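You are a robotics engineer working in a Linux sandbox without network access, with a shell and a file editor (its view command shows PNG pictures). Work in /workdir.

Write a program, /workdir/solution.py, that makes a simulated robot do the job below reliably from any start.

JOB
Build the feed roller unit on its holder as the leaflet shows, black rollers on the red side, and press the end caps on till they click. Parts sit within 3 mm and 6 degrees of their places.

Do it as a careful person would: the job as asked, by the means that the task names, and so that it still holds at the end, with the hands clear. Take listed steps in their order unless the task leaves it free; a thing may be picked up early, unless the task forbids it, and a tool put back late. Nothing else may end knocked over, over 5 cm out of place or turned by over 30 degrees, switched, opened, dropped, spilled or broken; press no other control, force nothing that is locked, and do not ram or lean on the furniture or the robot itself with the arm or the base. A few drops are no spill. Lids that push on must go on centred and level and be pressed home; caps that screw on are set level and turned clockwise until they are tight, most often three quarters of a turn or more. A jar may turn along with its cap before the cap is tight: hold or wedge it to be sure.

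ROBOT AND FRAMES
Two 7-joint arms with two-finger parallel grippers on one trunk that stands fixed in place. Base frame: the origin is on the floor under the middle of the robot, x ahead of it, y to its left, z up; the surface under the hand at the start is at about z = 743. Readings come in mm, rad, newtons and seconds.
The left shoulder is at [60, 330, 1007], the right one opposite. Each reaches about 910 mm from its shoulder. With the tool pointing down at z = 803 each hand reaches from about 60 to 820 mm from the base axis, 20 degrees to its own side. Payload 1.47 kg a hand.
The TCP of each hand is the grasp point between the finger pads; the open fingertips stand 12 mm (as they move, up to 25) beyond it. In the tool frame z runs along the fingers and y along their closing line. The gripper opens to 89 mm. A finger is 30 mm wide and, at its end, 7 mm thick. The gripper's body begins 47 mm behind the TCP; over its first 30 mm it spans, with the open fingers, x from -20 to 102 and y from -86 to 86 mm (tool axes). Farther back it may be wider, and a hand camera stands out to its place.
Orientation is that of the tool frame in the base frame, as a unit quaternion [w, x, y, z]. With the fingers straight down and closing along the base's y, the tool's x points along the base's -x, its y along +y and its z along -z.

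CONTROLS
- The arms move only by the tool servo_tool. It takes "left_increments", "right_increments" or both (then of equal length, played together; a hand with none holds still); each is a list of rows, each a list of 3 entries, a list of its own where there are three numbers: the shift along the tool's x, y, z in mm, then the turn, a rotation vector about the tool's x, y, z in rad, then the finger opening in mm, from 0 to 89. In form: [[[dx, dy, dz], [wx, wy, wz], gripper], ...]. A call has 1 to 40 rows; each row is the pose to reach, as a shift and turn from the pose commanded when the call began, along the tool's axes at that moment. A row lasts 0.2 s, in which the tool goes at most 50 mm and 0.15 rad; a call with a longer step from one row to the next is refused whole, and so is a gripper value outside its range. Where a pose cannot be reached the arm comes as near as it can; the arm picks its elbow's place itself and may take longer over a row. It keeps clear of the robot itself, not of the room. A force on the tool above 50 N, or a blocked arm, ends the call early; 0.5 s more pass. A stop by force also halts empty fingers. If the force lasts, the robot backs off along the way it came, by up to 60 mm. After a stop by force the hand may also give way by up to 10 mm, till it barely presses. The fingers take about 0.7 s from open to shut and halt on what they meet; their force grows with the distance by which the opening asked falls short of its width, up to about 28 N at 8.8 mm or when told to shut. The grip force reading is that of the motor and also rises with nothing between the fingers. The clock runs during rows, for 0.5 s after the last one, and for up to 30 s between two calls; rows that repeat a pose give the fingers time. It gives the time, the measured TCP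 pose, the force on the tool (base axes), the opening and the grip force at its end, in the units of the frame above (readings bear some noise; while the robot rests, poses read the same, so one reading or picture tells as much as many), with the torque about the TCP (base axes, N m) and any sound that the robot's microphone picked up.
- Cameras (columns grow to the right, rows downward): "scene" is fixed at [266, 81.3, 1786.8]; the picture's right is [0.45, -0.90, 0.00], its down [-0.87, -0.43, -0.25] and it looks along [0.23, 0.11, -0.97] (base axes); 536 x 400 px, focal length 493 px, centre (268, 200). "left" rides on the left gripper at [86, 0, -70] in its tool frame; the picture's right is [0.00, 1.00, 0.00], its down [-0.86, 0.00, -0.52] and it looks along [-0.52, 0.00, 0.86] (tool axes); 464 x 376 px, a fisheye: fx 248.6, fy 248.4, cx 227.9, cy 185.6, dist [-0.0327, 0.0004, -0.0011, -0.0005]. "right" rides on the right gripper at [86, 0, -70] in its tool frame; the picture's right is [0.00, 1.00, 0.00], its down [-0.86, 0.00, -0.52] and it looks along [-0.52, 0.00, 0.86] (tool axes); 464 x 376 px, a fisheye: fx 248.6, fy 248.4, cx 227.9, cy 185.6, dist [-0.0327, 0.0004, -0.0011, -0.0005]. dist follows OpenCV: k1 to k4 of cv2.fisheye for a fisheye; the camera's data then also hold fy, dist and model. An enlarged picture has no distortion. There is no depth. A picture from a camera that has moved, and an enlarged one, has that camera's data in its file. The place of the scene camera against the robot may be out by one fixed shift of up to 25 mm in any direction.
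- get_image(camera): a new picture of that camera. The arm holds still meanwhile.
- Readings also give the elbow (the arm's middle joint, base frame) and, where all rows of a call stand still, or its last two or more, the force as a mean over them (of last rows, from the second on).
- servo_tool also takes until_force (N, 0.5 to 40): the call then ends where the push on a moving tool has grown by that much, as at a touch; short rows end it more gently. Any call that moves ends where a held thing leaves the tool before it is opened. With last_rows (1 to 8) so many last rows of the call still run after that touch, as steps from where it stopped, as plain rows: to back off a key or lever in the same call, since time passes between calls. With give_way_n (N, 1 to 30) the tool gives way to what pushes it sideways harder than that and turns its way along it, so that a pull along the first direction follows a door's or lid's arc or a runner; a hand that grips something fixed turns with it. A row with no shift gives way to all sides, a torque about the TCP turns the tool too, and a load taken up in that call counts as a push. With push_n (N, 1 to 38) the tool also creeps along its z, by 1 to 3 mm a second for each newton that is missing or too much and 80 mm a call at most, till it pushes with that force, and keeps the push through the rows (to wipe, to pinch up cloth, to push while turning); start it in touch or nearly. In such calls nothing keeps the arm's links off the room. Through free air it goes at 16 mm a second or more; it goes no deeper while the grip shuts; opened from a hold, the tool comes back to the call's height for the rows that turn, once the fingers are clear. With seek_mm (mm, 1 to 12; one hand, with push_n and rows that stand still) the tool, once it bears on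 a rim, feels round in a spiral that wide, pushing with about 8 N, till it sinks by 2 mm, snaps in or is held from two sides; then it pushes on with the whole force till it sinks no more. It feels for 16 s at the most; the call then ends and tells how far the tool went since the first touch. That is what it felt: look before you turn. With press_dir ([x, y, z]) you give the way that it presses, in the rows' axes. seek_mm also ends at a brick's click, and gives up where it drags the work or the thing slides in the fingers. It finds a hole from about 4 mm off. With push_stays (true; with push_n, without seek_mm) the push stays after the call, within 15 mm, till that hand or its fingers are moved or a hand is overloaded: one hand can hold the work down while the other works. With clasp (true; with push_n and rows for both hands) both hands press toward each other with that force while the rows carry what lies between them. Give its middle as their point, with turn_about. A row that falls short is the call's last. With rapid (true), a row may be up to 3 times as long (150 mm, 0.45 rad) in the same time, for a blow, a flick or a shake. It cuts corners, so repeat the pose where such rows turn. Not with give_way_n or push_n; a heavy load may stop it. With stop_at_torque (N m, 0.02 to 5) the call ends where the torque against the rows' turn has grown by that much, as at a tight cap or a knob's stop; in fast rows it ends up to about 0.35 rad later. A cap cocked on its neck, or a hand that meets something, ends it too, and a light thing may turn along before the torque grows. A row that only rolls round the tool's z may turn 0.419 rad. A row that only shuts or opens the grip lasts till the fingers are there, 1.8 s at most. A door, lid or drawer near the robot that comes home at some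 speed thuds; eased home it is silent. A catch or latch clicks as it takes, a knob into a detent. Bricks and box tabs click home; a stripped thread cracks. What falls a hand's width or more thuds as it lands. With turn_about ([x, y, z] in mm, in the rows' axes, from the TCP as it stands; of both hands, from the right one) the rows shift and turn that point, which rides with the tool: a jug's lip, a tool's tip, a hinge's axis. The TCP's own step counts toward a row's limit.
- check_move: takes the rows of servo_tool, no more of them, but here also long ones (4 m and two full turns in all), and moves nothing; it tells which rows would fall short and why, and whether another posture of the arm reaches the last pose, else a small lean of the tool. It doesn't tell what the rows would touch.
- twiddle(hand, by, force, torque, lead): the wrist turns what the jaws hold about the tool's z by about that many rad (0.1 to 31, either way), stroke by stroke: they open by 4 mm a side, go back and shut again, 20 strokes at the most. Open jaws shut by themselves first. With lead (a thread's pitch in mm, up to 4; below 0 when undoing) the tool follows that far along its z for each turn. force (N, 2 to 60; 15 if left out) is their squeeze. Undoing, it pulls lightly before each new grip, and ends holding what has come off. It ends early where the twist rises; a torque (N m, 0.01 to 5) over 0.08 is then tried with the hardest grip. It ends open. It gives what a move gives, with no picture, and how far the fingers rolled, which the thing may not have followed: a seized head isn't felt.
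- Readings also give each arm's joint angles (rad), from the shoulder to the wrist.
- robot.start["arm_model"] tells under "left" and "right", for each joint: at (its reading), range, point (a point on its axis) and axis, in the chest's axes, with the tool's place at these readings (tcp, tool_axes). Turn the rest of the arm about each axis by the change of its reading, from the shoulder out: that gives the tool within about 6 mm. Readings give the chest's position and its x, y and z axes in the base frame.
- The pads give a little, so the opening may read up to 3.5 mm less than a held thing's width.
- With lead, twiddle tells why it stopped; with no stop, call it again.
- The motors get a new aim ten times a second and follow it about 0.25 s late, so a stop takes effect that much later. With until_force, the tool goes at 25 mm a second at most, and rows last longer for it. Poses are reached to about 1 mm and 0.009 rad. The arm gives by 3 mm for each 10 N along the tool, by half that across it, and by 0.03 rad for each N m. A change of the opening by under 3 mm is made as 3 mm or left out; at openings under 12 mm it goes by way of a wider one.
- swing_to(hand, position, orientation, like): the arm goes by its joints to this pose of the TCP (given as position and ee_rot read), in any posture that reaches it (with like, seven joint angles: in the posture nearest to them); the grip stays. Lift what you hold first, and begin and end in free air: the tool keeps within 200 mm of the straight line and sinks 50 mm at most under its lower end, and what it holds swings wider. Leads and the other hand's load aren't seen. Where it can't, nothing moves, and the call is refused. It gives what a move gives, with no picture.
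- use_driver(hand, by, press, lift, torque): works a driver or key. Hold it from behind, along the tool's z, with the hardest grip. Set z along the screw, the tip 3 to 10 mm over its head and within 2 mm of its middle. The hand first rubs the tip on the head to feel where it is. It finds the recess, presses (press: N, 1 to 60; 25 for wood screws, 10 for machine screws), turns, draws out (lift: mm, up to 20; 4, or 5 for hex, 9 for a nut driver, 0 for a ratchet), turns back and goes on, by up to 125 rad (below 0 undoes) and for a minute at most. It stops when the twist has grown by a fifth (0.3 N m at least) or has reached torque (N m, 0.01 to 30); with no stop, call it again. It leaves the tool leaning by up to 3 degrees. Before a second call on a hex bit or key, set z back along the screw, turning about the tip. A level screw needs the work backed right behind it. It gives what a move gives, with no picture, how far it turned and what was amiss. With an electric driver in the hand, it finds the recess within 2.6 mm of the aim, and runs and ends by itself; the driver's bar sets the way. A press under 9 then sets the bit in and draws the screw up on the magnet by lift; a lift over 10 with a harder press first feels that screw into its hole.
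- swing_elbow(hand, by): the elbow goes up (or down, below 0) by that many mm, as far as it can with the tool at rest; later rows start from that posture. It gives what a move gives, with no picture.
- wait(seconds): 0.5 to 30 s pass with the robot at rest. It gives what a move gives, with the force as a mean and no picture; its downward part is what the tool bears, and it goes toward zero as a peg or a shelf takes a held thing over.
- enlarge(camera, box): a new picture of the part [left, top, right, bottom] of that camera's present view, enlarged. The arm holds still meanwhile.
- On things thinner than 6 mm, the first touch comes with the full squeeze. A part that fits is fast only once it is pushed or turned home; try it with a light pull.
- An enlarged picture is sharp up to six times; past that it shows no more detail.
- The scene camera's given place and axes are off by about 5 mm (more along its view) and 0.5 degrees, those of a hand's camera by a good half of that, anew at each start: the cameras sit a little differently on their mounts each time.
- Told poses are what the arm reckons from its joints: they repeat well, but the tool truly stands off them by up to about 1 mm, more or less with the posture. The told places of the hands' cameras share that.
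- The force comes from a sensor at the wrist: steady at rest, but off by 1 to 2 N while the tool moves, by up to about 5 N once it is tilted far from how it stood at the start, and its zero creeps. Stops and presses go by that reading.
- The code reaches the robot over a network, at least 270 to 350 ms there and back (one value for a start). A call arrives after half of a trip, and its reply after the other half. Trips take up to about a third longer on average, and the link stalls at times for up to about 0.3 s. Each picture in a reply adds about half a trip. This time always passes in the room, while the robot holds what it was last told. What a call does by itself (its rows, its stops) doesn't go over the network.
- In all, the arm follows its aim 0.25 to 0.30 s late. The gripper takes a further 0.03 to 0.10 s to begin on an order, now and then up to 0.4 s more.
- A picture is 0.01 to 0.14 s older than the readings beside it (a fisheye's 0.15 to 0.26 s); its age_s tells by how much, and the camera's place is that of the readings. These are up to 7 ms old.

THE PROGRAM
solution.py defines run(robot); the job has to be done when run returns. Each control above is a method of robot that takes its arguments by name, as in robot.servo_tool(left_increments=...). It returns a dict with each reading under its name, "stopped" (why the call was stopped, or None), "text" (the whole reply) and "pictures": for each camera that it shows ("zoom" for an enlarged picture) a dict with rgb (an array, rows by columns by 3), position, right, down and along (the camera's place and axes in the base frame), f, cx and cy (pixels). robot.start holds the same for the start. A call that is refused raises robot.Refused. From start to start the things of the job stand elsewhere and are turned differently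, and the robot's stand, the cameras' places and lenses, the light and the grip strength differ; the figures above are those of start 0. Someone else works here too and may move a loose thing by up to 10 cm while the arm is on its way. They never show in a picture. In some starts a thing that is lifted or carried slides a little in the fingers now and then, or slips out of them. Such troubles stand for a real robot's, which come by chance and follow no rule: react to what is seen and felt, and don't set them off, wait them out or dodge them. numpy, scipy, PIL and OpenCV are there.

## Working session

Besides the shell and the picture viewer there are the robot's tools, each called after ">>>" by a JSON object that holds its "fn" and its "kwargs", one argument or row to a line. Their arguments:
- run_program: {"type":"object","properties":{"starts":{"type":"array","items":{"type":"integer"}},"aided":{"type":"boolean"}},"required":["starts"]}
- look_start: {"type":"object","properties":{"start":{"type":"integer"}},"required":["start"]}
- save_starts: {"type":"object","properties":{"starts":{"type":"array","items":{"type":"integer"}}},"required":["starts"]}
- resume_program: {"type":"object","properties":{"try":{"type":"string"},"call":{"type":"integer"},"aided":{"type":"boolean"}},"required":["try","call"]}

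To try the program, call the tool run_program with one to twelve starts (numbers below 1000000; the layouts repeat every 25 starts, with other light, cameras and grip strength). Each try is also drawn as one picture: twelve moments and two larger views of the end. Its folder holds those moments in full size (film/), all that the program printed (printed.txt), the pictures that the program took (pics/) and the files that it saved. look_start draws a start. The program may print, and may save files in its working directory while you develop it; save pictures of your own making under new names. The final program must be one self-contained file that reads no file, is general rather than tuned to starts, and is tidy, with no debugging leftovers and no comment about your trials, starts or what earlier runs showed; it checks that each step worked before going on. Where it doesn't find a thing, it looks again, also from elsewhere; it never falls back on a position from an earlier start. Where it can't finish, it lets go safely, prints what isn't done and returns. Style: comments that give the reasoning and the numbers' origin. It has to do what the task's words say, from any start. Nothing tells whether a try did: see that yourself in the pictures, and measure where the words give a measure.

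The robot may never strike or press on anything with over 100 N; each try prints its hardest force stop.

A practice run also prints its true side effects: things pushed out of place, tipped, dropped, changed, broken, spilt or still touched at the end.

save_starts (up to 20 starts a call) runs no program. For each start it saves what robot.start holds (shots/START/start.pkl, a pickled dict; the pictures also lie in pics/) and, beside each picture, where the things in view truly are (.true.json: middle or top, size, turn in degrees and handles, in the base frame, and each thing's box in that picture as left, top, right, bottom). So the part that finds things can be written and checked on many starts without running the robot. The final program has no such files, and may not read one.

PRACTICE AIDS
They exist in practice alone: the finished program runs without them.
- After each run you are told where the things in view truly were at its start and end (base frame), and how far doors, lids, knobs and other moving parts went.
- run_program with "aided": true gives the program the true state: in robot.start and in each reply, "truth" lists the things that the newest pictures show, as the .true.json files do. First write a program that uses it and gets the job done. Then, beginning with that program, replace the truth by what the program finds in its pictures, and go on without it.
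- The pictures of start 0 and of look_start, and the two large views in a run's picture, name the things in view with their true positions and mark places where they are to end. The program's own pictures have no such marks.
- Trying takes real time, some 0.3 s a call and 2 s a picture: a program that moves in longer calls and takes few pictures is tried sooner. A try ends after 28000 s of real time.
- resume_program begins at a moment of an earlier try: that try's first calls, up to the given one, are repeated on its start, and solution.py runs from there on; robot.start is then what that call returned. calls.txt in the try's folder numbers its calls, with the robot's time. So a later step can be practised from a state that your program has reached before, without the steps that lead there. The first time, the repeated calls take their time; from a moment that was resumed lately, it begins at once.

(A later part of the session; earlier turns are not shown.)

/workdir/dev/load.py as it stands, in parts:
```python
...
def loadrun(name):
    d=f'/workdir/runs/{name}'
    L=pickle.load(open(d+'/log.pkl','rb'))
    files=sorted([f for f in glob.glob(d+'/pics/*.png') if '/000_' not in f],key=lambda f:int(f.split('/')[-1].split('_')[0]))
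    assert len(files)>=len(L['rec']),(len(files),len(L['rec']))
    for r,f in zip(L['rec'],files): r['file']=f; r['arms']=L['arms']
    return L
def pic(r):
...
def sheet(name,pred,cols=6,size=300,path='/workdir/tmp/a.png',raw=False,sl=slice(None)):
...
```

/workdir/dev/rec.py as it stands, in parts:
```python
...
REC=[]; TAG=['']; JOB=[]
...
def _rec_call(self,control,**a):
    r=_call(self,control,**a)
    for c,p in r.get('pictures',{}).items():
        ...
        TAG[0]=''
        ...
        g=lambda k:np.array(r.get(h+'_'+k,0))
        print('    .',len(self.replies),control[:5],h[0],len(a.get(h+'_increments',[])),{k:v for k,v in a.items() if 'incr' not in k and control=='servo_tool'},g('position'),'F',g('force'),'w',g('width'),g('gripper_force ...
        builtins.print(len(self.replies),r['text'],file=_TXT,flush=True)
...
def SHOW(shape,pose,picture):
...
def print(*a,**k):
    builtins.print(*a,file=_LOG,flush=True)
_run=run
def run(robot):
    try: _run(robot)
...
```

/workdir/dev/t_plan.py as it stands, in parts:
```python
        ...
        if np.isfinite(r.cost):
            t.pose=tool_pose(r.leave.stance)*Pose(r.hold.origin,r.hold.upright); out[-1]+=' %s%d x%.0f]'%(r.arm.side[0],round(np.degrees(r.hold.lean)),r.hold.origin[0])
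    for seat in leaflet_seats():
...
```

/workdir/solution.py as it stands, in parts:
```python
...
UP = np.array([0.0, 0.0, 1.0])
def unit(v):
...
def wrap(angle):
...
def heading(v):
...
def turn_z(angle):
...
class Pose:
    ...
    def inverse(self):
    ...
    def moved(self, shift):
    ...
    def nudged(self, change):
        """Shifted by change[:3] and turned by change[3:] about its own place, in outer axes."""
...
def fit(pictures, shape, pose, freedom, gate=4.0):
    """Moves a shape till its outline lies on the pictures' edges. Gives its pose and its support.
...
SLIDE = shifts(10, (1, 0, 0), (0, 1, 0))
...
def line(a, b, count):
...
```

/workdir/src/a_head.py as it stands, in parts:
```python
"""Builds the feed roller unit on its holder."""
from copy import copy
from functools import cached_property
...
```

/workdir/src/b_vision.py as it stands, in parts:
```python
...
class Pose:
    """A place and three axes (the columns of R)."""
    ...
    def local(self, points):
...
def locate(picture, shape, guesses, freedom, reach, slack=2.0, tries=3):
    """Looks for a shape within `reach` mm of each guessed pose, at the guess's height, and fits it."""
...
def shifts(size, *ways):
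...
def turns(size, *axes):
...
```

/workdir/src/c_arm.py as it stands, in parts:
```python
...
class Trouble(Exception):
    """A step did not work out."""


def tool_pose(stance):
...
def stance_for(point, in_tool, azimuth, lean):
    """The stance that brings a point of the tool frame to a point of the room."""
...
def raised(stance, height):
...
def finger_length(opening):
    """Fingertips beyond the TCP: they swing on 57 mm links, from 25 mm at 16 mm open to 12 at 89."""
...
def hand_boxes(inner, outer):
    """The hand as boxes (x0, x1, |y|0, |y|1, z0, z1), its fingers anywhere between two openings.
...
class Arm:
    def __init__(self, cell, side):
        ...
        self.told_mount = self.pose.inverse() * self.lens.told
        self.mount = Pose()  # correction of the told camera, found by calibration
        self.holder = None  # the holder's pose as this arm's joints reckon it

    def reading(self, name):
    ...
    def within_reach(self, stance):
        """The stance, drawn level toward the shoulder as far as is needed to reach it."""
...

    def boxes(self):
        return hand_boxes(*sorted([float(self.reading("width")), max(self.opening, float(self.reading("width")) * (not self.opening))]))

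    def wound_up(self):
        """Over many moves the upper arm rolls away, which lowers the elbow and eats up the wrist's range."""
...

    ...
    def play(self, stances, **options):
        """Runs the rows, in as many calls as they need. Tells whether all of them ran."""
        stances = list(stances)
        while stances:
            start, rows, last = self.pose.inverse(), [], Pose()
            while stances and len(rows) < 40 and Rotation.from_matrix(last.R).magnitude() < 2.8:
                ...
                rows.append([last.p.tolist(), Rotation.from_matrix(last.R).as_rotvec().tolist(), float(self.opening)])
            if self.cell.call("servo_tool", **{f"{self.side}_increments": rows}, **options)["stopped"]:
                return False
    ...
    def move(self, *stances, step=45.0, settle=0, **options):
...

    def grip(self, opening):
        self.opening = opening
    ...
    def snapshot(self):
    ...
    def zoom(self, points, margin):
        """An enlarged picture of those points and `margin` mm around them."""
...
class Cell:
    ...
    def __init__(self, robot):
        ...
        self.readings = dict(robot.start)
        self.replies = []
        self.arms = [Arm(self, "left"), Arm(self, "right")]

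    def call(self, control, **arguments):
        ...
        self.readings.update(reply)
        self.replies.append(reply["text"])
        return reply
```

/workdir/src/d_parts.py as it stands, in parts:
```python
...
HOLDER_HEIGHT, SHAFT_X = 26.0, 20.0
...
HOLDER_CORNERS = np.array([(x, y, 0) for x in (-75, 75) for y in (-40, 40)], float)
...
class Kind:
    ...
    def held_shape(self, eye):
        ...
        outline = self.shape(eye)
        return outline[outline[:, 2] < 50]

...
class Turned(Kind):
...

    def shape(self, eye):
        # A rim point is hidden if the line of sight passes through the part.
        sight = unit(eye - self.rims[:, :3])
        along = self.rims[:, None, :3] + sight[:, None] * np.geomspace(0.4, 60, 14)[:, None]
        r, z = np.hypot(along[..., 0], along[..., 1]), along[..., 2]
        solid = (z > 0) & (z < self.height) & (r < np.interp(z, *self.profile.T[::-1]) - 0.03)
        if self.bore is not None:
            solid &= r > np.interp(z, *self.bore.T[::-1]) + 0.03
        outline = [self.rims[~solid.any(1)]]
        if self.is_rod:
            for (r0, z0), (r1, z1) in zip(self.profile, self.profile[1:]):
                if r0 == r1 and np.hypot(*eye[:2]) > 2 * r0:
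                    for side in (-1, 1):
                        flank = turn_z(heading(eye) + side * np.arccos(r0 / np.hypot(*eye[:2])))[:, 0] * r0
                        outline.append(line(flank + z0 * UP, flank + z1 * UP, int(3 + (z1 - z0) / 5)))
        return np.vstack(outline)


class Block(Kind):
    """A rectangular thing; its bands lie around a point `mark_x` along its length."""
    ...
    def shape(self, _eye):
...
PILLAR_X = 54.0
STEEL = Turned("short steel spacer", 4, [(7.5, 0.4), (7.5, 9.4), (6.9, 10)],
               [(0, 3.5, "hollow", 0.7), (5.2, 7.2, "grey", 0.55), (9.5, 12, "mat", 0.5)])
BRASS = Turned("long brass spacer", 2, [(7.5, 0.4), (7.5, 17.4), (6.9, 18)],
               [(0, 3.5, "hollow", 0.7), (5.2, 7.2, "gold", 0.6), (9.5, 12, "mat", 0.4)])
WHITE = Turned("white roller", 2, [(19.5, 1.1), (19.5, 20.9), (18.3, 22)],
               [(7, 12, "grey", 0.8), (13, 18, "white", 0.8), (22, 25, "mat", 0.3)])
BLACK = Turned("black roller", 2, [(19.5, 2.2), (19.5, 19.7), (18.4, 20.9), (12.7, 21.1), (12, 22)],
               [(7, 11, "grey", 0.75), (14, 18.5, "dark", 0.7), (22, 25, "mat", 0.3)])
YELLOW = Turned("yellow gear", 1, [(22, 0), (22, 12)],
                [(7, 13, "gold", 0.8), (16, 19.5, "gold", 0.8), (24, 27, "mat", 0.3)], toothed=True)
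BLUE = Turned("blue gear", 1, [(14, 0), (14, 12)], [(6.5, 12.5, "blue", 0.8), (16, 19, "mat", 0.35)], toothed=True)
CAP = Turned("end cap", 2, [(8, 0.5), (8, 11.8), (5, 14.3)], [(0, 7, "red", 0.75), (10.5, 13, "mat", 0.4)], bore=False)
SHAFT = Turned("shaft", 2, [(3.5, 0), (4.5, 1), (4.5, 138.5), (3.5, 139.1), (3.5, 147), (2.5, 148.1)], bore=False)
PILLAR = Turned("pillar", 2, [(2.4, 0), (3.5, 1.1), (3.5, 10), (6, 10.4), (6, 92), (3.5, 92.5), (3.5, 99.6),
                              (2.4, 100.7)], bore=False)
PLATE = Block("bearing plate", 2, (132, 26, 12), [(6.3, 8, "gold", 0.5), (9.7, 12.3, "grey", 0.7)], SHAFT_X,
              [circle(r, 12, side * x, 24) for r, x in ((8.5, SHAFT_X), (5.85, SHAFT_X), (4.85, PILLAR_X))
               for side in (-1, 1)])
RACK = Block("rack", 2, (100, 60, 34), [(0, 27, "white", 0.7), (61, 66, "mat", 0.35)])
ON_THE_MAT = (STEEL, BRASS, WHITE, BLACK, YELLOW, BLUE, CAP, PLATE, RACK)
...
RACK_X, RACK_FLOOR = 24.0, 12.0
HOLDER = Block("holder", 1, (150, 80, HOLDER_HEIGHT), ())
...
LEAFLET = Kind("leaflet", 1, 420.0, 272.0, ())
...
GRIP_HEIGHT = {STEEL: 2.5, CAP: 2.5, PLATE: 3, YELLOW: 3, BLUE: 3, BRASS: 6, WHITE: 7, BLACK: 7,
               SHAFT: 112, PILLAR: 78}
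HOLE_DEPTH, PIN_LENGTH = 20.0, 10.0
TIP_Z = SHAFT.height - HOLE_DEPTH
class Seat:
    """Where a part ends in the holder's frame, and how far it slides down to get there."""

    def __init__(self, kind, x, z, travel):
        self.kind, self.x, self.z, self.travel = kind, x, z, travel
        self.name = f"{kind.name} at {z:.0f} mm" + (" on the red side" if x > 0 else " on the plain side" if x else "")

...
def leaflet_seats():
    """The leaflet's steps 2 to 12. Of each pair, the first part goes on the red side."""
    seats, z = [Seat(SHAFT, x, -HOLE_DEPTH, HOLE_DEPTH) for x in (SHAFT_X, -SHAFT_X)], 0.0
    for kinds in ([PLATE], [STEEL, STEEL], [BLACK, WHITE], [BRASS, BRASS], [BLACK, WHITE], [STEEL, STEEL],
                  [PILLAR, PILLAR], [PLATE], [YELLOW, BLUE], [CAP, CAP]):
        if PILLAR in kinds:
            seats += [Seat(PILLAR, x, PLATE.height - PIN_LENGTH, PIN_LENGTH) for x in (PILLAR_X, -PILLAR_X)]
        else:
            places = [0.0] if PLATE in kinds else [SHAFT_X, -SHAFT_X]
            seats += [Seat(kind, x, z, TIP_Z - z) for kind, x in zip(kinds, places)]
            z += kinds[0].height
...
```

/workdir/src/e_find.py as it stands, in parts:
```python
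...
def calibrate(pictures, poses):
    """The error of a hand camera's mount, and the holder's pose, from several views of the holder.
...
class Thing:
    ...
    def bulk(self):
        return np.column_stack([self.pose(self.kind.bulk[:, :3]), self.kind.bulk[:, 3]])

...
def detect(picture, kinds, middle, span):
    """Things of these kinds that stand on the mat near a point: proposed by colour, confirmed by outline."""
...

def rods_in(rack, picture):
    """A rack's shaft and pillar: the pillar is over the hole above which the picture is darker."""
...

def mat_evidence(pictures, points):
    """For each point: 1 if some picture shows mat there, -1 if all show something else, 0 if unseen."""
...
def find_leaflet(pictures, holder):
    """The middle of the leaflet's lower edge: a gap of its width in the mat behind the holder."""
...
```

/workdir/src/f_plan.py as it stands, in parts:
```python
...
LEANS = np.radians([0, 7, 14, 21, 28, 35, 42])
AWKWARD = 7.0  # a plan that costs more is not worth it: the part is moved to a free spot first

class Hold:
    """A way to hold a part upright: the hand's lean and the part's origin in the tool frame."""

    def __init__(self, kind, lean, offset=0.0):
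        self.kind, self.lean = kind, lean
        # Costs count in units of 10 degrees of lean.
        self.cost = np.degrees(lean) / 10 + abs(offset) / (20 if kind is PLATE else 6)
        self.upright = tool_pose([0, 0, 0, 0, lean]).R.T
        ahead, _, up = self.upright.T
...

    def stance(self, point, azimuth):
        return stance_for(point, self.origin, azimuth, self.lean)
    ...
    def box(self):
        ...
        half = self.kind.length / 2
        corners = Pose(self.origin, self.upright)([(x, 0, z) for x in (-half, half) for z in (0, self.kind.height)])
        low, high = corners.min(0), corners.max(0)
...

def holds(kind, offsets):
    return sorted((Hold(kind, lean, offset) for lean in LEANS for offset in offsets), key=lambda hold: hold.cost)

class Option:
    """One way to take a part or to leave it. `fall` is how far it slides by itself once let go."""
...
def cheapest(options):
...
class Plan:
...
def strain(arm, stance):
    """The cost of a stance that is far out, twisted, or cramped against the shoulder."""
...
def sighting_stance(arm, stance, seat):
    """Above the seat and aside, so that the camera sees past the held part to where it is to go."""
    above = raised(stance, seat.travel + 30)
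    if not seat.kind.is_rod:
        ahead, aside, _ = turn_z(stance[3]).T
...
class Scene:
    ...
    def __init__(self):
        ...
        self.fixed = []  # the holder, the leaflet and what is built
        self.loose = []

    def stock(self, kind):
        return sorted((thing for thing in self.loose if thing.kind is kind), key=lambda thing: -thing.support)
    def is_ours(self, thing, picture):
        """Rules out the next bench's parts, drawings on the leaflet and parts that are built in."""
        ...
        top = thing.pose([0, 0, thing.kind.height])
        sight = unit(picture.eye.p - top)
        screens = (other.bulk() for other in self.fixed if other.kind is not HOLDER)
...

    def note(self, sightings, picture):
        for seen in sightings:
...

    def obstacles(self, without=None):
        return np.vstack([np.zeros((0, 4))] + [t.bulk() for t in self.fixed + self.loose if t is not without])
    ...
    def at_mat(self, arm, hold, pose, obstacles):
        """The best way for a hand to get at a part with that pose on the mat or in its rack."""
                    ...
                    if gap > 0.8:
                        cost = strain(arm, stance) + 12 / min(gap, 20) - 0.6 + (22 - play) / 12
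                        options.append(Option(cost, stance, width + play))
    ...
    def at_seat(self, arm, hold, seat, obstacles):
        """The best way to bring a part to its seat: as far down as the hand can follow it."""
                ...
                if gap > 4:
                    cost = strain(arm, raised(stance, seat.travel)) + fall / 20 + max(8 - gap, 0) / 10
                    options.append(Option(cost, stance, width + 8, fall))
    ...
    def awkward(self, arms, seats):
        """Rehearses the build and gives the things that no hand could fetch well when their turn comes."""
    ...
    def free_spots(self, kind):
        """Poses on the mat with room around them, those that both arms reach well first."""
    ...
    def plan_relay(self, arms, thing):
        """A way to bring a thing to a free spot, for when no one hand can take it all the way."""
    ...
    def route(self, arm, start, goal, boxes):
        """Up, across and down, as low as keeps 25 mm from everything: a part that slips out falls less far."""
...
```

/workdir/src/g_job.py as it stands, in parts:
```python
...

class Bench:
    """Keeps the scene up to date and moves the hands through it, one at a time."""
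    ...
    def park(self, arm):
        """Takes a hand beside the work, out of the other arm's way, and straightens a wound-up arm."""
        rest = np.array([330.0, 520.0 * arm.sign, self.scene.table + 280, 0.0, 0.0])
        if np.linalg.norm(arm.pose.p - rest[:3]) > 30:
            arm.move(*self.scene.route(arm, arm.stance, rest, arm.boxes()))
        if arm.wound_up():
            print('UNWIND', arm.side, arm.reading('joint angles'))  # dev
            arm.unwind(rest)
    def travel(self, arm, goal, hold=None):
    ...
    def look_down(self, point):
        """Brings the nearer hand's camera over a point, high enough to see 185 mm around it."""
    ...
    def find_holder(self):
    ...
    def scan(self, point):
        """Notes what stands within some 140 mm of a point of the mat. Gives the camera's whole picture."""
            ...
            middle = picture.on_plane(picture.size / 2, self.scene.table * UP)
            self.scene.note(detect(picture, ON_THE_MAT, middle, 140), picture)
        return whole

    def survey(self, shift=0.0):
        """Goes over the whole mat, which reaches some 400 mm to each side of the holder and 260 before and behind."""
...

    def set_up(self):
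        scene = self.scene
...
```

View /workdir/tmp/a.png

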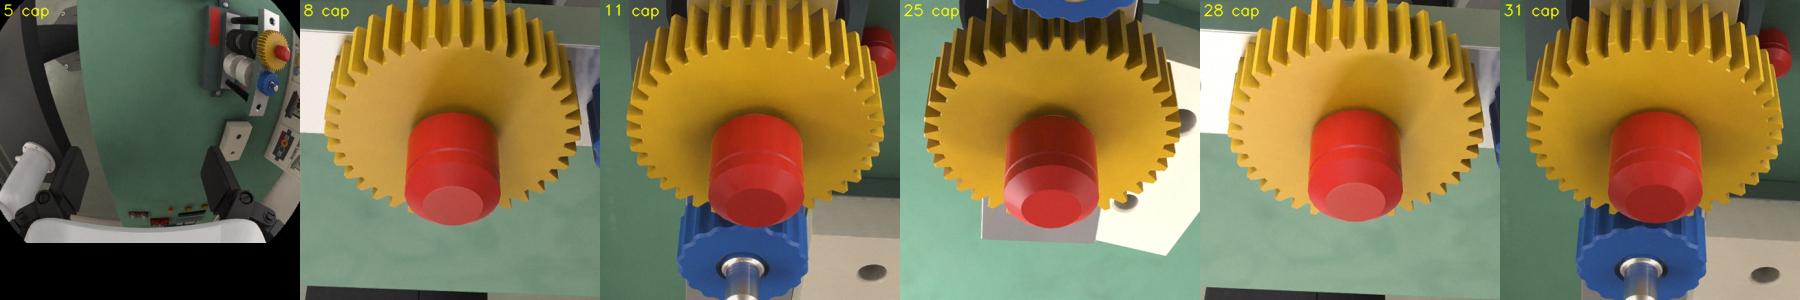

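```bash
cd /workdir && grep -n -B2 -A1 snap runs/010_start9/text.txt; ls runs/010_start9/pics | head -12 | tr '\n' ' '
cd dev; cat > t_held.py <<'E'
from load import *
K={k.name:k for k in ON_THE_MAT+(SHAFT,PILLAR)}
for name in sys.argv[1:]:
  for r in loadrun(name)['rec']:
    if r['tag'].startswith('held'):
        k=K[r['tag'][5:]]; p=pic(r); g=Pose(*r['guess']); a,s,u=g.R.T
        q,sup=locate(p,k.held_shape,[g],shifts(2,a)+shifts(.5,s)+shifts(2,u)+turns(.1,s),5,slack=4)
        print(k.name[:7],g.local(q.p).round(1),np.degrees(q.R[:,2]@a).round(1),round(sup,2),end=' | ')
  print()
E
python3 t_held.py 009_start0 009_start9
python3 -c "
from load import *
sheet('009_start0',lambda r:r['tag'] in('held pillar','held shaft','pick pillar'),4,464,sl=slice(0,4))"
```

```text
268-chest position: [-0.4, -0.0, 1007.0]
269-chest axes: [[1.0, 0.0, 0.0004], [0.0, 1.0, 0.0], [-0.0004, 0.0, 1.0]]
270:heard: snap
271-19 clock: 1099.9
565_zoom.json 565_zoom.png 566_left.json 566_left.png 567_right.json 567_right.png 571_zoom.json 571_zoom.png 574_zoom.json 574_zoom.png 577_zoom.json 577_zoom.png shaft [ 1.   0.2 -0.4] -1.2 0.84 | bearing [ 0.1 -0.3 -0.5] -0.6 0.94 | short s [ 0.3 -0.5 -0.5] 0.2 0.9 | short s [-0.2  0.7 -1.5] 0.1 0.91 | black r [-0.5 -0.2 -0.5] -0.3 0.85 | white r [-0.1  0.7 -1.1] -0.1 0.8 | long br [-1.4 -0.1 -0.9] 0.2 0.93 | long br [-0.3  1.  -1.4] 0.4 0.89 | black r [-0.9 -0.3 -0.9] -0.2 0.84 | white r [-1.3  0.8 -0.3] -0.1 0.82 | short s [-0.9 -0.1 -0.7] 0.3 0.89 | short s [-0.  -0.2 -1.2] 0.3 0.9 | pillar [-0.1  0.8 -1. ] 2.9 0.79 | pillar [-0.7 -0.5 -1.1] 2.9 0.72 | bearing [0.7 0.1 0.9] -0.2 0.94 | yellow  [-0.8 -0.1 -0.4] 0.3 0.95 | blue ge [-0.9  0.9 -0.6] 0.0 0.89 | end cap [ 0.4 -0.2  0.4] -0.7 0.83 | end cap [-0.   1.   0.4] -0.2 0.91 | 
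shaft [-0.4  0.3  0.5] -1.9 0.84 | shaft [ 0.5  0.  -0.1] -2.6 0.92 | bearing [ 0.3 -0.6 -1.1] -0.3 0.94 | short s [-0.8 -0.5 -0.5] 0.1 0.9 | short s [-0.2 -0.5 -0.8] -0.1 0.86 | black r [-1.  -0.3  0.1] -0.5 0.83 | white r [-0.9 -0.1 -0.4] 0.0 0.88 | long br [-1.2 -0.  -0.8] 0.1 0.91 | long br [-1.4  0.1 -1. ] 0.4 0.92 | black r [ 0.1 -0.  -0.5] -0.6 0.85 | white r [-0.  -0.3  0. ] 0.4 0.89 | short s [-1.2 -0.7 -1.2] 0.6 0.88 | short s [-0.4 -0.8  0.4] 0.2 0.89 | pillar [0.2 0.3 0.6] 3.3 0.76 | pillar [-5.5 -0.7 -3. ] -1.3 0.43 | bearing [ 0.8 -0.  -0. ] 0.0 0.95 | yellow  [-0.  -0.8 -1.2] -0.4 0.92 | blue ge [ 0.9 -0.4 -1.1] -0.8 0.91 | end cap [ 0.5 -0.2 -0.4] -0.4 0.85 | 
```

View /workdir/tmp/a.png

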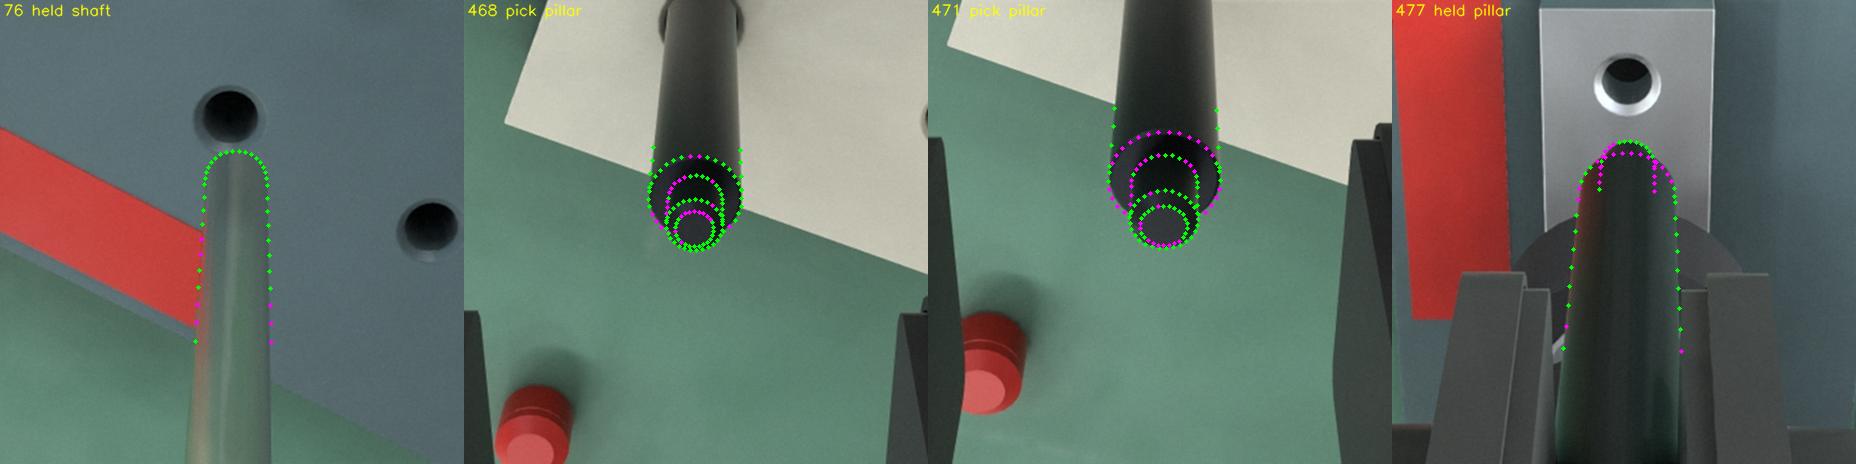

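```bash
cd /workdir && python3 - <<'E'
s=open('src/d_parts.py').read()
old=s[s.index('    def shape(self, eye):\n        # A rim'):s.index('class Block')]
s=s.replace(old,'''    def shape(self, eye):
        outline = [self.rims]
        for (r0, z0), (r1, z1) in zip(self.profile, self.profile[1:]):
            if r0 == r1 and self.is_rod and np.hypot(*eye[:2]) > 2 * r0:
                for side in (-1, 1):
                    flank = turn_z(heading(eye) + side * np.arccos(r0 / np.hypot(*eye[:2])))[:, 0] * r0
                    outline.append(line(flank + z0 * UP, flank + z1 * UP, int(3 + (z1 - z0) / 5)))
        outline = np.vstack(outline)
        # A point is hidden if the line of sight passes through the part.
        along = outline[:, None, :3] + unit(eye - outline[:, :3])[:, None] * np.geomspace(0.4, 60, 14)[:, None]
        r, z = np.hypot(along[..., 0], along[..., 1]), along[..., 2]
        solid = (z > 0) & (z < self.height) & (r < np.interp(z, *self.profile.T[::-1]) - 0.03)
        if self.bore is not None:
            solid &= r > np.interp(z, *self.bore.T[::-1]) + 0.03
        return outline[~solid.any(1)]


''')
s=s.replace('''(3.5, 10), (6, 10.4), (6, 92), (3.5, 92.5), (3.5, 99.6),''','''(3.5, 8.9), (6, 9), (6, 91.7), (3.5, 92), (3.5, 99.6),''')
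s=s.replace('outline[:, 2] < 50','outline[:, 2] < 30')
s=s.replace('HOLE_DEPTH, PIN_LENGTH = 20.0, 10.0','HOLE_DEPTH, PIN_LENGTH = 20.0, 9.0')
s=s.replace('''for x in (PILLAR_X, -PILLAR_X)]
''','''for x in (PILLAR_X, -PILLAR_X)]
            z = PLATE.height + PILLAR.height - 2 * PIN_LENGTH  # the top plate rests on the pillars
''')
s=s.replace('"blue gear"','"blue wheel"')
s=s.replace('''        self.name = f"{kind.name} at {z:.0f} mm" + (" on the red side" if x > 0 else " on the plain side" if x else "")''','''        self.name = f"step {step}: {kind.name}" + (" on the red side" if x > 0 else " on the plain side" if x else "")''')
s=s.replace('def __init__(self, kind, x, z, travel):','def __init__(self, step, kind, x, z, travel):')
old=s[s.index('    seats, z = [Seat(SHAFT'):s.index('        if PILLAR in kinds')]
s=s.replace(old,'''    seats, z = [Seat(2, SHAFT, x, -HOLE_DEPTH, HOLE_DEPTH) for x in (SHAFT_X, -SHAFT_X)], 0.0
    for step, kinds in enumerate(([PLATE], [STEEL, STEEL], [BLACK, WHITE], [BRASS, BRASS], [BLACK, WHITE],
                                  [STEEL, STEEL], [PILLAR, PILLAR], [PLATE], [YELLOW, BLUE], [CAP, CAP]), 3):
''').replace('Seat(PILLAR,','Seat(step, PILLAR,').replace('Seat(kind, x','Seat(step, kind, x')
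open('src/d_parts.py','w').write(s)

s=open('src/c_arm.py').read()
old=s[s.index('    def boxes(self)'):s.index('    def wound_up')]
s=s.replace(old,'''    def is_at(self, stance):
        miss = self.pose.inverse() * tool_pose(stance)
        return np.linalg.norm(miss.p) < 3 and Rotation.from_matrix(miss.R).magnitude() < 0.03

    def holds(self, kind):
        """The pads give, so a held part reads up to 3.5 mm too narrow; empty fingers shut right up."""
        return self.opening == 0 and -4.5 < self.reading("width") - kind.width < 2

    def boxes(self):
        width = float(self.reading("width"))
        return hand_boxes(*sorted([width, self.opening or width]))

''')
s=s.replace('''            if self.cell.call("servo_tool", **{f"{self.side}_increments": rows}''','''            self.sent = self.sent * last
            if self.cell.call("servo_tool", **{f"{self.side}_increments": rows}''')
s=s.replace('''        self.mount = Pose()  #''','''        self.sent = Pose()  # all moves asked for, summed up
        self.mount = Pose()  #''')
s=s.replace('''        """Runs the rows, in as many calls as they need. Tells whether all of them ran."""''','''        """Runs the rows, in as many calls as they need. Tells whether all of them ran.

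        The rows count from the measured pose, so each call also makes up for what the last fell short.
        """''')
s=s.replace('''    def grip(self, opening):''','''    def rise(self, height, step=20.0):
        return self.move(raised(self.stance, height), step=step)

    def retrace(self, mark):
        """Takes back all that was asked since `sent` read `mark`: a bent arm springs back without scraping."""
        back = self.sent.inverse() * mark
        twist = Rotation.from_matrix(back.R).as_rotvec()
        rows = [[(t * back.p).tolist(), (t * twist).tolist(), float(self.opening)] for t in np.linspace(0.1, 1, 10)]
        self.cell.call("servo_tool", **{f"{self.side}_increments": rows})

    def grip(self, opening):''')
s=s.replace('''        self.replies = []
''','''        self.replies = []  # dev
        self.clicks = 0
''').replace('''        self.replies.append(reply["text"])
''','''        self.replies.append(reply["text"])  # dev
        self.clicks += bool(re.search(r"heard:.*(snap|click)", reply["text"]))
''')
open('src/c_arm.py','w').write(s)
s=open('src/a_head.py').read()
open('src/a_head.py','w').write(s.replace('from copy','import re\nfrom copy'))

s=open('src/e_find.py').read()
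old=s[s.index('def rods_in'):s.index('def mat_evidence')]
open('src/e_find.py','w').write(s.replace(old,''))

s=open('src/f_plan.py').read()
old=s[s.index('    def note(self'):s.index('    def obstacles(self')]
s=s.replace(old,'''    def note(self, seen):
        same = [t for t in self.stock(seen.kind) if np.linalg.norm(t.pose.p - seen.pose.p) < 0.7 * t.kind.width]
        if not same:
            self.loose.append(seen)
        elif seen.support > same[0].support:
            same[0].pose, same[0].support = seen.pose, seen.support

    def grudge(self, stance):
        """The extra cost of a stance that has failed before, so that a new try differs from the last."""
        return sum(2.0 for other in self.failed if np.linalg.norm(other[:3] - stance[:3]) < 2.5
                   and np.abs(wrap(other[3:] - stance[3:])).max() < 0.1)

''')
s=s.replace('''        self.loose = []
''','''        self.loose = []
        self.failed = []
''')
s=s.replace('''cost = strain(arm, stance) + 12 / min(gap, 20) - 0.6 + (22 - play) / 12''','''cost = strain(arm, stance) + self.grudge(stance) + 12 / min(gap, 20) - 0.6 + (22 - play) / 12''')
s=s.replace('''cost = strain(arm, raised(stance, seat.travel)) + fall / 20 + max(8 - gap, 0) / 10''','''cost = strain(arm, raised(stance, seat.travel)) + self.grudge(stance) + fall / 20 + 3 / min(gap, 8)''')
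s=s.replace('''    above = raised(stance, seat.travel + 30)
''','''    above = raised(stance, seat.travel + (90 if seat.kind is PILLAR else 30))  # the rollers would hide a pillar
''')
old=s[s.index('class Hold:'):s.index('    def stance(self, point')]
s=s.replace(old,'''class Hold:
    """How a part lies in the hand: its origin in the tool frame, and the lean at which it is upright."""

    def __init__(self, kind, origin, lean, cost=0.0):
        self.kind, self.origin, self.lean, self.cost = kind, origin, lean, cost
        self.pose = Pose(origin, tool_pose([0, 0, 0, 0, lean]).R.T)

''')
s=s.replace('Pose(self.origin, self.upright)(','self.pose(')
old=s[s.index('def holds(kind'):s.index('class Option')]
s=s.replace(old,'''def grasp(kind, lean, offset=0.0):
    """The hold on an upright part that stands `offset` mm off the fingers' middle."""
    ahead, _, up = tool_pose([0, 0, 0, 0, lean]).R
    tip = finger_length(kind.width)
    # A leaning fingertip's edge slopes, so a flat part goes near its lower corner to be well covered.
    covered = 0.25 * kind.height / max(np.tan(lean), 1e-3)
    if kind.is_rod:
        point = np.array([offset, 0, tip - 12])
    else:
        point = [-15, 0, tip] + ahead * (min(15, covered) + offset if kind is PLATE else min(15 + offset, covered))
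    # Costs count in units of 10 degrees of lean.
    cost = np.degrees(lean) / 10 + abs(offset) / (20 if kind is PLATE else 6)
    return Hold(kind, point - GRIP_HEIGHT[kind] * up, lean, cost)


def holds(kind, offsets):
    return sorted((grasp(kind, lean, offset) for lean in LEANS for offset in offsets), key=lambda hold: hold.cost)


''')
open('src/f_plan.py','w').write(s)
s=open('dev/t_plan.py').read()
open('dev/t_plan.py','w').write(s.replace('Pose(r.hold.origin,r.hold.upright)','r.hold.pose'))

s=open('src/g_job.py').read()
s=s[:s.index('    def set_up(self)')]
s=s.replace('''            self.scene.note(detect(picture, ON_THE_MAT, middle, 140), picture)
''','''            for thing in detect(picture, ON_THE_MAT, middle, 140):
                if self.scene.is_ours(thing, picture):
                    self.scene.note(thing)
''')
s=s.replace('''        if np.linalg.norm(arm.pose.p - rest[:3]) > 30:
            arm.move(*self.scene.route(arm, arm.stance, rest, arm.boxes()))
        if arm.wound_up():
''','''        wound_up = arm.wound_up()
        if np.linalg.norm(arm.pose.p - rest[:3]) > 30:
            arm.move(*self.scene.route(arm, arm.stance, rest, arm.boxes()))
        if wound_up or arm.wound_up():
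''')
s=s.replace('np.array([330.0, 520.0 * arm.sign, self.scene.table + 280, 0.0, 0.0])','np.array([430.0, 600.0 * arm.sign, self.scene.table + 280, 0.6 * arm.sign, 0.0])')
s+='''    def find_rods(self):
        """Looks at each rack from the side, where a shaft's tip and a pillar's stand well apart."""
        for rack in self.scene.stock(RACK):
            across = rack.pose.R[:, 1]
            arm = self.look_down(rack.pose.p - 80 * np.copysign(1, across[0]) * across)
            for foot in rack.pose([(x, 0, RACK_FLOOR) for x in (-RACK_X, RACK_X)]):
                TAG[0] = 'rod'  # dev
                picture = arm.zoom([foot + PILLAR.height * UP, foot + SHAFT.height * UP], 22)
                rod = max((Thing(kind, *locate(picture, kind.top_shape, [Pose(foot)], SLIDE, 5))
                           for kind in (SHAFT, PILLAR)), key=lambda thing: thing.support)
                print('ROD', rod.kind.name, rod.pose.p - foot, round(rod.support, 2)); SHOW(rod.kind.top_shape, rod.pose, picture)  # dev
                if rod.support > CONFIRMED:
                    self.scene.note(rod)

    def search(self, kind, near):
        """Looks for a part that has gone: where it was last, then all over the mat from two sets of places."""
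        for look in (lambda: self.scan(np.r_[near[:2], self.scene.table]), self.survey, lambda: self.survey(-50)):
            look()
            if kind.is_rod:
                self.find_rods()
            if self.scene.stock(kind):
                return
        raise GiveUp(f"no {kind.name} is to be seen")

    def set_up(self):
        scene = self.scene
        self.find_holder()
        for arm in self.arms[::-1]:
            self.calibrate(arm)
        scene.fixed.append(Thing(HOLDER, scene.holder.moved(-HOLDER_HEIGHT * UP)))
        pictures = self.survey()
        scene.fixed.append(Thing(LEAFLET, find_leaflet(pictures, scene.holder)[0]))
        scene.loose = [thing for thing in scene.loose if scene.is_ours(thing, None)]
        if any(len(scene.stock(kind)) < kind.count for kind in ON_THE_MAT):
            self.survey(-50)
        # What is seen more often than the kit has it is a chance match.
        scene.loose = [thing for kind in ON_THE_MAT for thing in scene.stock(kind)[:kind.count]]
        self.find_rods()
'''
s=s.replace('''class Bench:''','''CONFIRMED = 0.35  # in a close view a part's outline has over half support, and bare mat next to none


class Bench:''')
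open('src/g_look.py','w').write(s)
import os; os.remove('src/g_job.py')
s=open('src/c_arm.py').read()
s=s.replace('''    """A step did not work out."""
''','''    """Something did not work out, but may at another try."""


class GiveUp(Exception):
    """The job cannot be finished."""
''')
open('src/c_arm.py','w').write(s)
s=open('src/f_plan.py').read()
s=s.replace('sight = unit(picture.eye.p - top)','sight = unit(picture.eye.p - top) if picture else UP')
open('src/f_plan.py','w').write(s)
E
cat > src/h_job.py <<'E'


# --------------------------------------------------------------------------------------
# The job
# --------------------------------------------------------------------------------------

TOUCH = 5.0  # N: well over the force sensor's error while the tool moves
# Where a part catches, it is tried this far ahead and aside; a hand camera is least sure of "ahead".
FEELERS = [(0, 0), (1.7, 0), (-1.7, 0), (0, 1.7), (0, -1.7), (3.4, 0), (-3.4, 0)]


class Job(Bench):
    def __init__(self, robot):
        super().__init__(robot)
        self.seats = leaflet_seats()  # those that are still to be filled
        self.carried = None  # the plan of the part that is in a hand
        self.last_seen = None  # where the part that is being worked on was last

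    def reach(self, arm, stance, goal, hold=None):
        """Travels to a stance on the way to a goal, and makes sure that the arm got there."""
        self.travel(arm, stance, hold)
        if not arm.is_at(arm.within_reach(stance)):
            arm.move(stance, settle=2)
        if not arm.is_at(arm.within_reach(stance)):
            self.scene.failed.append(goal)
            raise Trouble(f"the {arm.side} arm fell short")

    def confirm(self, arm, thing):
        """Measures a loose part afresh from close by."""
        kind, self.last_seen = thing.kind, thing.pose.p
        TAG[0] = 'pick ' + kind.name  # dev
        picture = arm.zoom(thing.pose([0, 0, kind.height]), kind.length / 2 + 15)
        pose, support = locate(picture, kind.top_shape, [thing.pose], kind.freedom, 8, slack=3)
        print('  look', pose.p, pose.p - thing.pose.p, round(support, 2)); SHOW(kind.top_shape, pose, picture)  # dev
        if support < CONFIRMED:
            self.scene.loose.remove(thing)
            raise Trouble(f"the {kind.name} is not where it was")
        thing.pose, thing.support = pose, support

    def take(self, plan):
        """Picks a part up. Someone may move it meanwhile, so the hand looks twice on its way down."""
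        arm, thing, hold, scene = plan.arm, plan.thing, plan.hold, self.scene
        kind, stance = thing.kind, plan.take.stance
        twist = stance[3] - heading(thing.pose.R[:, 0])
        arm.opening = plan.take.opening
        above = kind.height - GRIP_HEIGHT[kind] + 25
        for height in (above + (40 if kind.is_rod else 100), above):
            self.reach(arm, raised(stance, height), stance)
            self.confirm(arm, thing)
            stance = hold.stance(thing.pose.p, heading(thing.pose.R[:, 0]) + twist)
        arm.move(raised(stance, above - 5))
        arm.move(stance, step=4, settle=1, until_force=TOUCH)
        if arm.is_at(stance):
            arm.grip(0)
        if not arm.holds(kind):
            scene.failed.append(stance)
            arm.grip(plan.take.opening)
            arm.rise(above)
            raise Trouble(f"the fingers did not get hold of the {kind.name}")
        scene.loose.remove(thing)
        self.carried = plan
        arm.rise(30 if kind.is_rod else 12, step=6)
        self.check_grip()

    def check_grip(self):
        if not self.carried.arm.holds(self.carried.thing.kind):
            raise Trouble(f"the {self.carried.thing.kind.name} slipped out of the fingers")

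    def measure_hold(self):
        """Sees how the carried part really lies in the fingers. Tells whether that is about as it was thought to."""
        self.check_grip()
        arm, hold, tool = self.carried.arm, self.carried.hold, self.carried.arm.pose
        kind, guess = hold.kind, tool * hold.pose
        ahead, aside, up = guess.R.T
        # Between the pads a part can slide ahead or down, and swing about the point where they press.
        pivot = GRIP_HEIGHT[kind] * up
        swing = np.r_[np.cross(pivot, aside), aside]
        freedom = shifts(0.5, aside) + shifts(0.5 if kind.is_rod else 2, ahead, up) + [0.1 * swing]
        TAG[0] = 'held ' + kind.name  # dev
        picture = arm.zoom(guess([[0, 0, 0], [0, 0, min(kind.height, 30)]]), kind.length / 2 + 12)
        pose, support = locate(picture, kind.held_shape, [guess], freedom, 2, slack=4)
        if support < 0.7:
            guesses = [guess.moved(-down * up).nudged(angle * swing)
                       for down in (0, 2.5, 5) for angle in np.linspace(-0.3, 0.3, 31 if kind.is_rod else 9)]
            pose, support = max((pose, support), locate(picture, kind.held_shape, guesses, freedom,
                                                        1.5 if kind.is_rod else 8, slack=3, tries=5), key=lambda r: r[1])
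        print('  held', guess.local(pose.p), np.degrees(pose.R[:, 2] @ ahead).round(1), round(support, 2))  # dev
        SHOW(kind.held_shape, pose, picture); REC[-1]['guess'] = (guess.p, guess.R)  # dev
        if support < CONFIRMED:
            raise Trouble(f"the {kind.name} cannot be made out between the fingers")
        seen = tool.inverse() * pose
        self.carried.hold = Hold(kind, seen.p, np.arctan2(seen.R[0, 2], -seen.R[2, 2]))
        return np.linalg.norm(seen.p - hold.origin) < 3 and abs(self.carried.hold.lean - hold.lean) < 0.035

    def let_go(self, opening):
        self.carried.arm.grip(opening)
        self.carried = None

    def set_down(self, leave):
        """Stands the carried part on the mat, or a rod in its rack."""
        plan, azimuth = self.carried, leave.stance[3]
        arm, thing = plan.arm, plan.thing
        pose = tool_pose(leave.stance) * plan.hold.pose
        self.travel(arm, raised(leave.stance, 30), plan.hold)
        with suppress(Trouble):
            self.measure_hold()
        self.check_grip()
        stance = plan.hold.stance(pose.p, azimuth)
        arm.move(raised(stance, 28 if thing.kind.is_rod else 10))
        arm.move(raised(stance, -3), step=2, until_force=TOUCH)
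        self.let_go(leave.opening)
        thing.pose, self.last_seen = pose, pose.p
        self.scene.loose.append(thing)
        arm.rise(thing.kind.height - GRIP_HEIGHT[thing.kind] + 25)

    def relay(self, thing):
        """Moves a part to a free spot. Room may be tight, so it is first measured from right above."""
        self.confirm(self.look_down(thing.pose.p), thing)
        plan = self.scene.plan_relay(self.arms, thing)
        if not np.isfinite(plan.cost):
            raise Trouble(f"no hand can get at the {thing.kind.name}")
        print('RELAY', thing.kind.name, plan.arm.side, plan.hold.origin, plan.take.stance, plan.leave.stance, round(plan.cost, 1))  # dev
        self.take(plan)
        self.set_down(plan.leave)

    def sight(self, arm, seat):
        """Where the seat is, and the mouth above it, as this arm has them in its present posture."""
        TAG[0] = 'holder'  # dev
        picture = arm.zoom(arm.holder(HOLDER_CORNERS), 5)
        holder, support = fit([picture], holder_shape, arm.holder, shifts(1, *np.eye(3)))
        print('  holder', holder.p - arm.holder.p, round(support, 2)); SHOW(holder_shape, holder, picture)  # dev
        if support < CONFIRMED:
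            holder = arm.holder  # mostly hidden by now; it is bolted down
        end = seat.pose(holder).p
        if seat.kind.is_rod:
            return end, end + seat.travel * UP
        # A shaft has play in its hole, so its tip may stand a millimetre or two off.
        sways = []
        for x in [seat.x] if seat.x else [SHAFT_X, -SHAFT_X]:
            shaft = holder * Pose([x, 0, -HOLE_DEPTH])
            TAG[0] = 'tip'  # dev
            picture = arm.zoom(shaft([0, 0, SHAFT.height - 5]), 14)
            pose, support = locate(picture, SHAFT.top_shape, [shaft], SLIDE, 5, slack=3)
            print('  tip', pose.p - shaft.p, round(support, 2)); SHOW(SHAFT.top_shape, pose, picture)  # dev
            if support > CONFIRMED:
                sways.append(pose.p - shaft.p)
        if not sways:
            raise Trouble("the shaft's tip is not to be seen")
        return end, end + seat.travel * UP + np.mean(sways, 0)

    def feel_down(self, goal, step, force, feelers):
        """Lowers the carried part; where it catches, lifts it a little and tries beside. Tells whether it got there."""
        arm = self.carried.arm
        for ahead, aside in feelers:
            target = goal + np.r_[turn_z(goal[3]) @ [ahead, aside, 0], 0, 0]
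            if ahead or aside:
                arm.rise(3)
                arm.move(raised(target, arm.pose.p[2] - goal[2]))
            arm.move(target, step=step, until_force=force)
            self.check_grip()
            if arm.pose.p[2] < goal[2] + 2.5:
                return True
        return False

    def put(self, seat):
        """Threads the carried part on its shaft or into its hole, leads it down and lets it go."""
        plan, scene = self.carried, self.scene
        arm, leave = plan.arm, plan.leave
        for _ in range(4):
            self.reach(arm, sighting_stance(arm, leave.stance, seat), leave.stance, plan.hold)
            if self.measure_hold():
                break
            leave = scene.at_seat(arm, plan.hold, seat, scene.obstacles())
            if not np.isfinite(leave.cost):
                raise Trouble(f"the {seat.kind.name} has slid too far in the fingers")
        scene.failed.append(leave.stance)
        end, mouth = (plan.hold.stance(point, leave.stance[3]) for point in self.sight(arm, seat))
        arm.move(raised(mouth, arm.pose.p[2] - mouth[2]), raised(mouth, 6), settle=1)
        arm.move(raised(mouth, 3), settle=1)
        self.check_grip()
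        # 13 mm takes a part past the shaft's thin tip and onto its full width.
        if not (arm.is_at(raised(mouth, 3))
                and self.feel_down(raised(mouth, -min(13, seat.travel - 3)), 1.5, TOUCH, FEELERS)):
            arm.rise(30, step=5)
            raise Trouble(f"the {seat.kind.name} does not go on")
        if seat.travel > 16:
            self.feel_down(raised(end, max(leave.fall, 3)), 5, 2 * TOUCH, FEELERS[:5])
        if not leave.fall:
            arm.move(raised(end, -1.5), step=1, until_force=TOUCH)
        print('  put left', round(arm.pose.p[2] - end[2], 1), 'planned', leave.fall)  # dev
        self.let_go(leave.opening)
        arm.rise(arm.holder.p[2] + TIP_Z + 45 - arm.pose.p[2])

    def height_off(self, arm, seat):
        """How far above its seat a part is, seen from the side; None if it is not on the way to it at all."""
        kind, home = seat.kind, seat.pose(arm.holder)
        arm.opening = 89.0
        for along in (0, np.copysign(60, seat.x)):
            eye = arm.holder([seat.x + along, 140, 255])
            stances = [stance_for(eye, arm.told_mount.p, heading(home.R[:, 0]) + a, 0) for a in (0, np.pi)]
            self.travel(arm, min(stances, key=lambda stance: strain(arm, stance)))
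            for low in np.arange(0, seat.travel, 30):
                TAG[0] = 'inspect ' + seat.name[5:]  # dev
                picture = arm.zoom(home([[0, 0, low], [0, 0, low + 30]]) + kind.height * UP, kind.length / 2 + 12)
                guesses = [home.moved(height * UP) for height in np.arange(low, low + 30, 3)]
                pose, support = locate(picture, kind.top_shape, guesses, SLIDE, 2.5, slack=2.5)
                # The part lies on the line of sight that fits; of that line, take the point over the seat.
                ray = pose([0, 0, kind.height]) - picture.eye.p
                top = picture.eye.p + ray * ((home.p - picture.eye.p)[:2] @ ray[:2]) / (ray[:2] @ ray[:2])
                print('  seated', home.local(top) - kind.height * UP, round(support, 2)); SHOW(kind.top_shape, pose, picture)  # dev
                if support > 0.42:
                    return top[2] - kind.height - home.p[2]
        return None

    def press_cap(self, seat):
        """Presses a cap with the shut fingertips, harder and harder, till it clicks."""
        scene, tip = self.scene, finger_length(0)
        obstacles = scene.obstacles(scene.fixed[-1])
        # A leaning hand presses with its lower corner.
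        points = [Hold(CAP, np.array([-14 if lean else 0, 0, tip]) - CAP.height * tool_pose([0, 0, 0, 0, lean]).R[2],
                       lean, 2 * np.degrees(lean) / 10) for lean in LEANS[:4]]
        plan = cheapest(Plan(arm, None, hold, Option(0), scene.at_seat(arm, hold, seat, obstacles))
                        for arm in self.arms for hold in points)
        if not np.isfinite(plan.cost):
            raise GiveUp("no hand can get over the cap")
        arm, home, clicks = plan.arm, plan.leave.stance, self.cell.clicks
        scene.failed.append(home)
        arm.opening = 0.0
        self.reach(arm, raised(home, 25), home)
        arm.move(raised(home, 7), settle=2)
        idle, mark = arm.reading("force"), arm.sent
        # The arm gives by 0.5 mm for each N, and sideways too, so each step aims at the cap's middle again.
        # Push fits take up to 35 N, and a call stops at 50.
        for _ in range(14):
            force = (arm.reading("force") - idle)[2]
            if self.cell.clicks > clicks or force > 41 or arm.pose.p[2] < home[2] - 4:
                break
            arm.move(raised(home, arm.pose.p[2] - home[2] - (3.5 if force < 30 else 2)), step=1.5)
        print('  press', arm.side, round(force, 1), arm.pose.p - home[:3], self.cell.clicks - clicks)  # dev
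        arm.retrace(mark)
        arm.rise(20)

    def fetch(self, seat):
        """Takes a part for the seat into a hand that can bring it there."""
        scene = self.scene
        if not scene.stock(seat.kind):
            self.search(seat.kind, self.last_seen)
        plan = scene.plan(self.arms, scene.stock(seat.kind), seat)
        if plan.cost > AWKWARD + 3 and not seat.kind.is_rod:
            self.relay(plan.thing if np.isfinite(plan.cost) else scene.stock(seat.kind)[0])
            plan = scene.plan(self.arms, scene.stock(seat.kind), seat)
        if not np.isfinite(plan.cost):
            raise Trouble(f"no hand can bring the {seat.kind.name} to the holder")
        print('SEAT', seat.name, plan.arm.side, plan.take.stance, plan.leave.stance, plan.leave.fall, round(plan.cost, 1), 't', self.cell.readings['clock'])  # dev
        self.take(plan)
        return plan.arm

    def recover(self):
        """Empties the hand after a trouble, and looks at the mat where the part was last."""
        plan, scene = self.carried, self.scene
        if plan and plan.arm.holds(plan.thing.kind):
            spots = [plan.thing.pose] if plan.thing.kind.is_rod else scene.free_spots(plan.thing.kind)[:60:6]
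            leave = cheapest(scene.at_mat(plan.arm, plan.hold, spot, scene.obstacles()) for spot in spots)
            with suppress(Trouble):
                self.set_down(leave if np.isfinite(leave.cost) else plan.take)
        if self.carried:
            self.last_seen = plan.arm.pose.p
            self.let_go(plan.take.opening)
            print('LOST', plan.thing.kind.name, self.last_seen); TAG[0] = 'lost'; plan.arm.snapshot()  # dev
        self.scan(np.r_[self.last_seen[:2], scene.table])

    def fill(self, seat):
        scene, clicks = self.scene, self.cell.clicks
        part = Thing(seat.kind, seat.pose(scene.holder))
        for _ in range(6):
            try:
                arm = self.fetch(seat)
                self.put(seat)
            except Trouble as trouble:
                print(f"{seat.name}: {trouble}; trying again")
                self.recover()
                continue
            scene.fixed.append(part)
            height = self.height_off(arm, seat)
            if height is None:
                scene.fixed.remove(part)
                self.last_seen = part.pose.p
                continue
            if height > 5.5:
                raise GiveUp(f"the {seat.kind.name} sticks {height:.0f} mm above its seat")
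            if seat.kind is CAP:
                for _ in range(3):
                    if self.cell.clicks == clicks:
                        self.press_cap(seat)
                if self.cell.clicks == clicks:
                    raise GiveUp("the cap does not click")
            return
        raise GiveUp("it failed again and again")

    def build(self):
        self.set_up()
        self.last_seen = self.scene.holder.p
        for thing in self.scene.awkward(self.arms, self.seats):
            for _ in range(3):
                try:
                    if thing in self.scene.loose:
                        self.relay(thing)
                    break
                except Trouble as trouble:
                    print(f"making room: {trouble}")
                    self.recover()
        while self.seats:
            self.fill(self.seats[0])
            self.seats.pop(0)


def run(robot):
    job = Job(robot)
    JOB.append(job)  # dev
    try:
        job.build()
        print("The feed roller unit is built, and both end caps clicked.")
    except (GiveUp, Trouble) as reason:
        print(f"Stopped: {reason}. Not done: " + "; ".join(seat.name for seat in job.seats))
    for arm in job.arms:
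        with suppress(Trouble):
            job.park(arm)
E
sed -i 's/^from copy import copy/from contextlib import suppress\nfrom copy import copy/' src/a_head.py
python3 - <<'E'
s=open('/workdir/dev/rec.py').read()
s=s.replace('''    builtins.print(*a,file=_LOG,flush=True)
''','''    builtins.print(*a,file=_LOG,flush=True)
    if str(a[0]).startswith(('Stopped','The feed')): builtins.print(a[0][:130])
''').replace("r['stopped'] or '')","(r['stopped'] or '')[:90],*re.findall('heard.*',r['text']))")
open('/workdir/dev/rec.py','w').write(s)
s=open('/workdir/dev/load.py').read()
s=s.replace("zip(L['rec'],files)","zip(L['rec'],files[len(files)-len(L['rec']):])")
open('/workdir/dev/load.py','w').write(s)
E
./build.sh dev/rec.py; python3 -m pyflakes solution.py 2>&1 | head; df -h /workdir | tail -1; du -sh runs/009_start9
```

```text
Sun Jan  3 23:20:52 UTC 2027
python3.13: No module named pyflakes
/dev/vda        252G  1.7G   80G   3% /
51M	runs/009_start9
```

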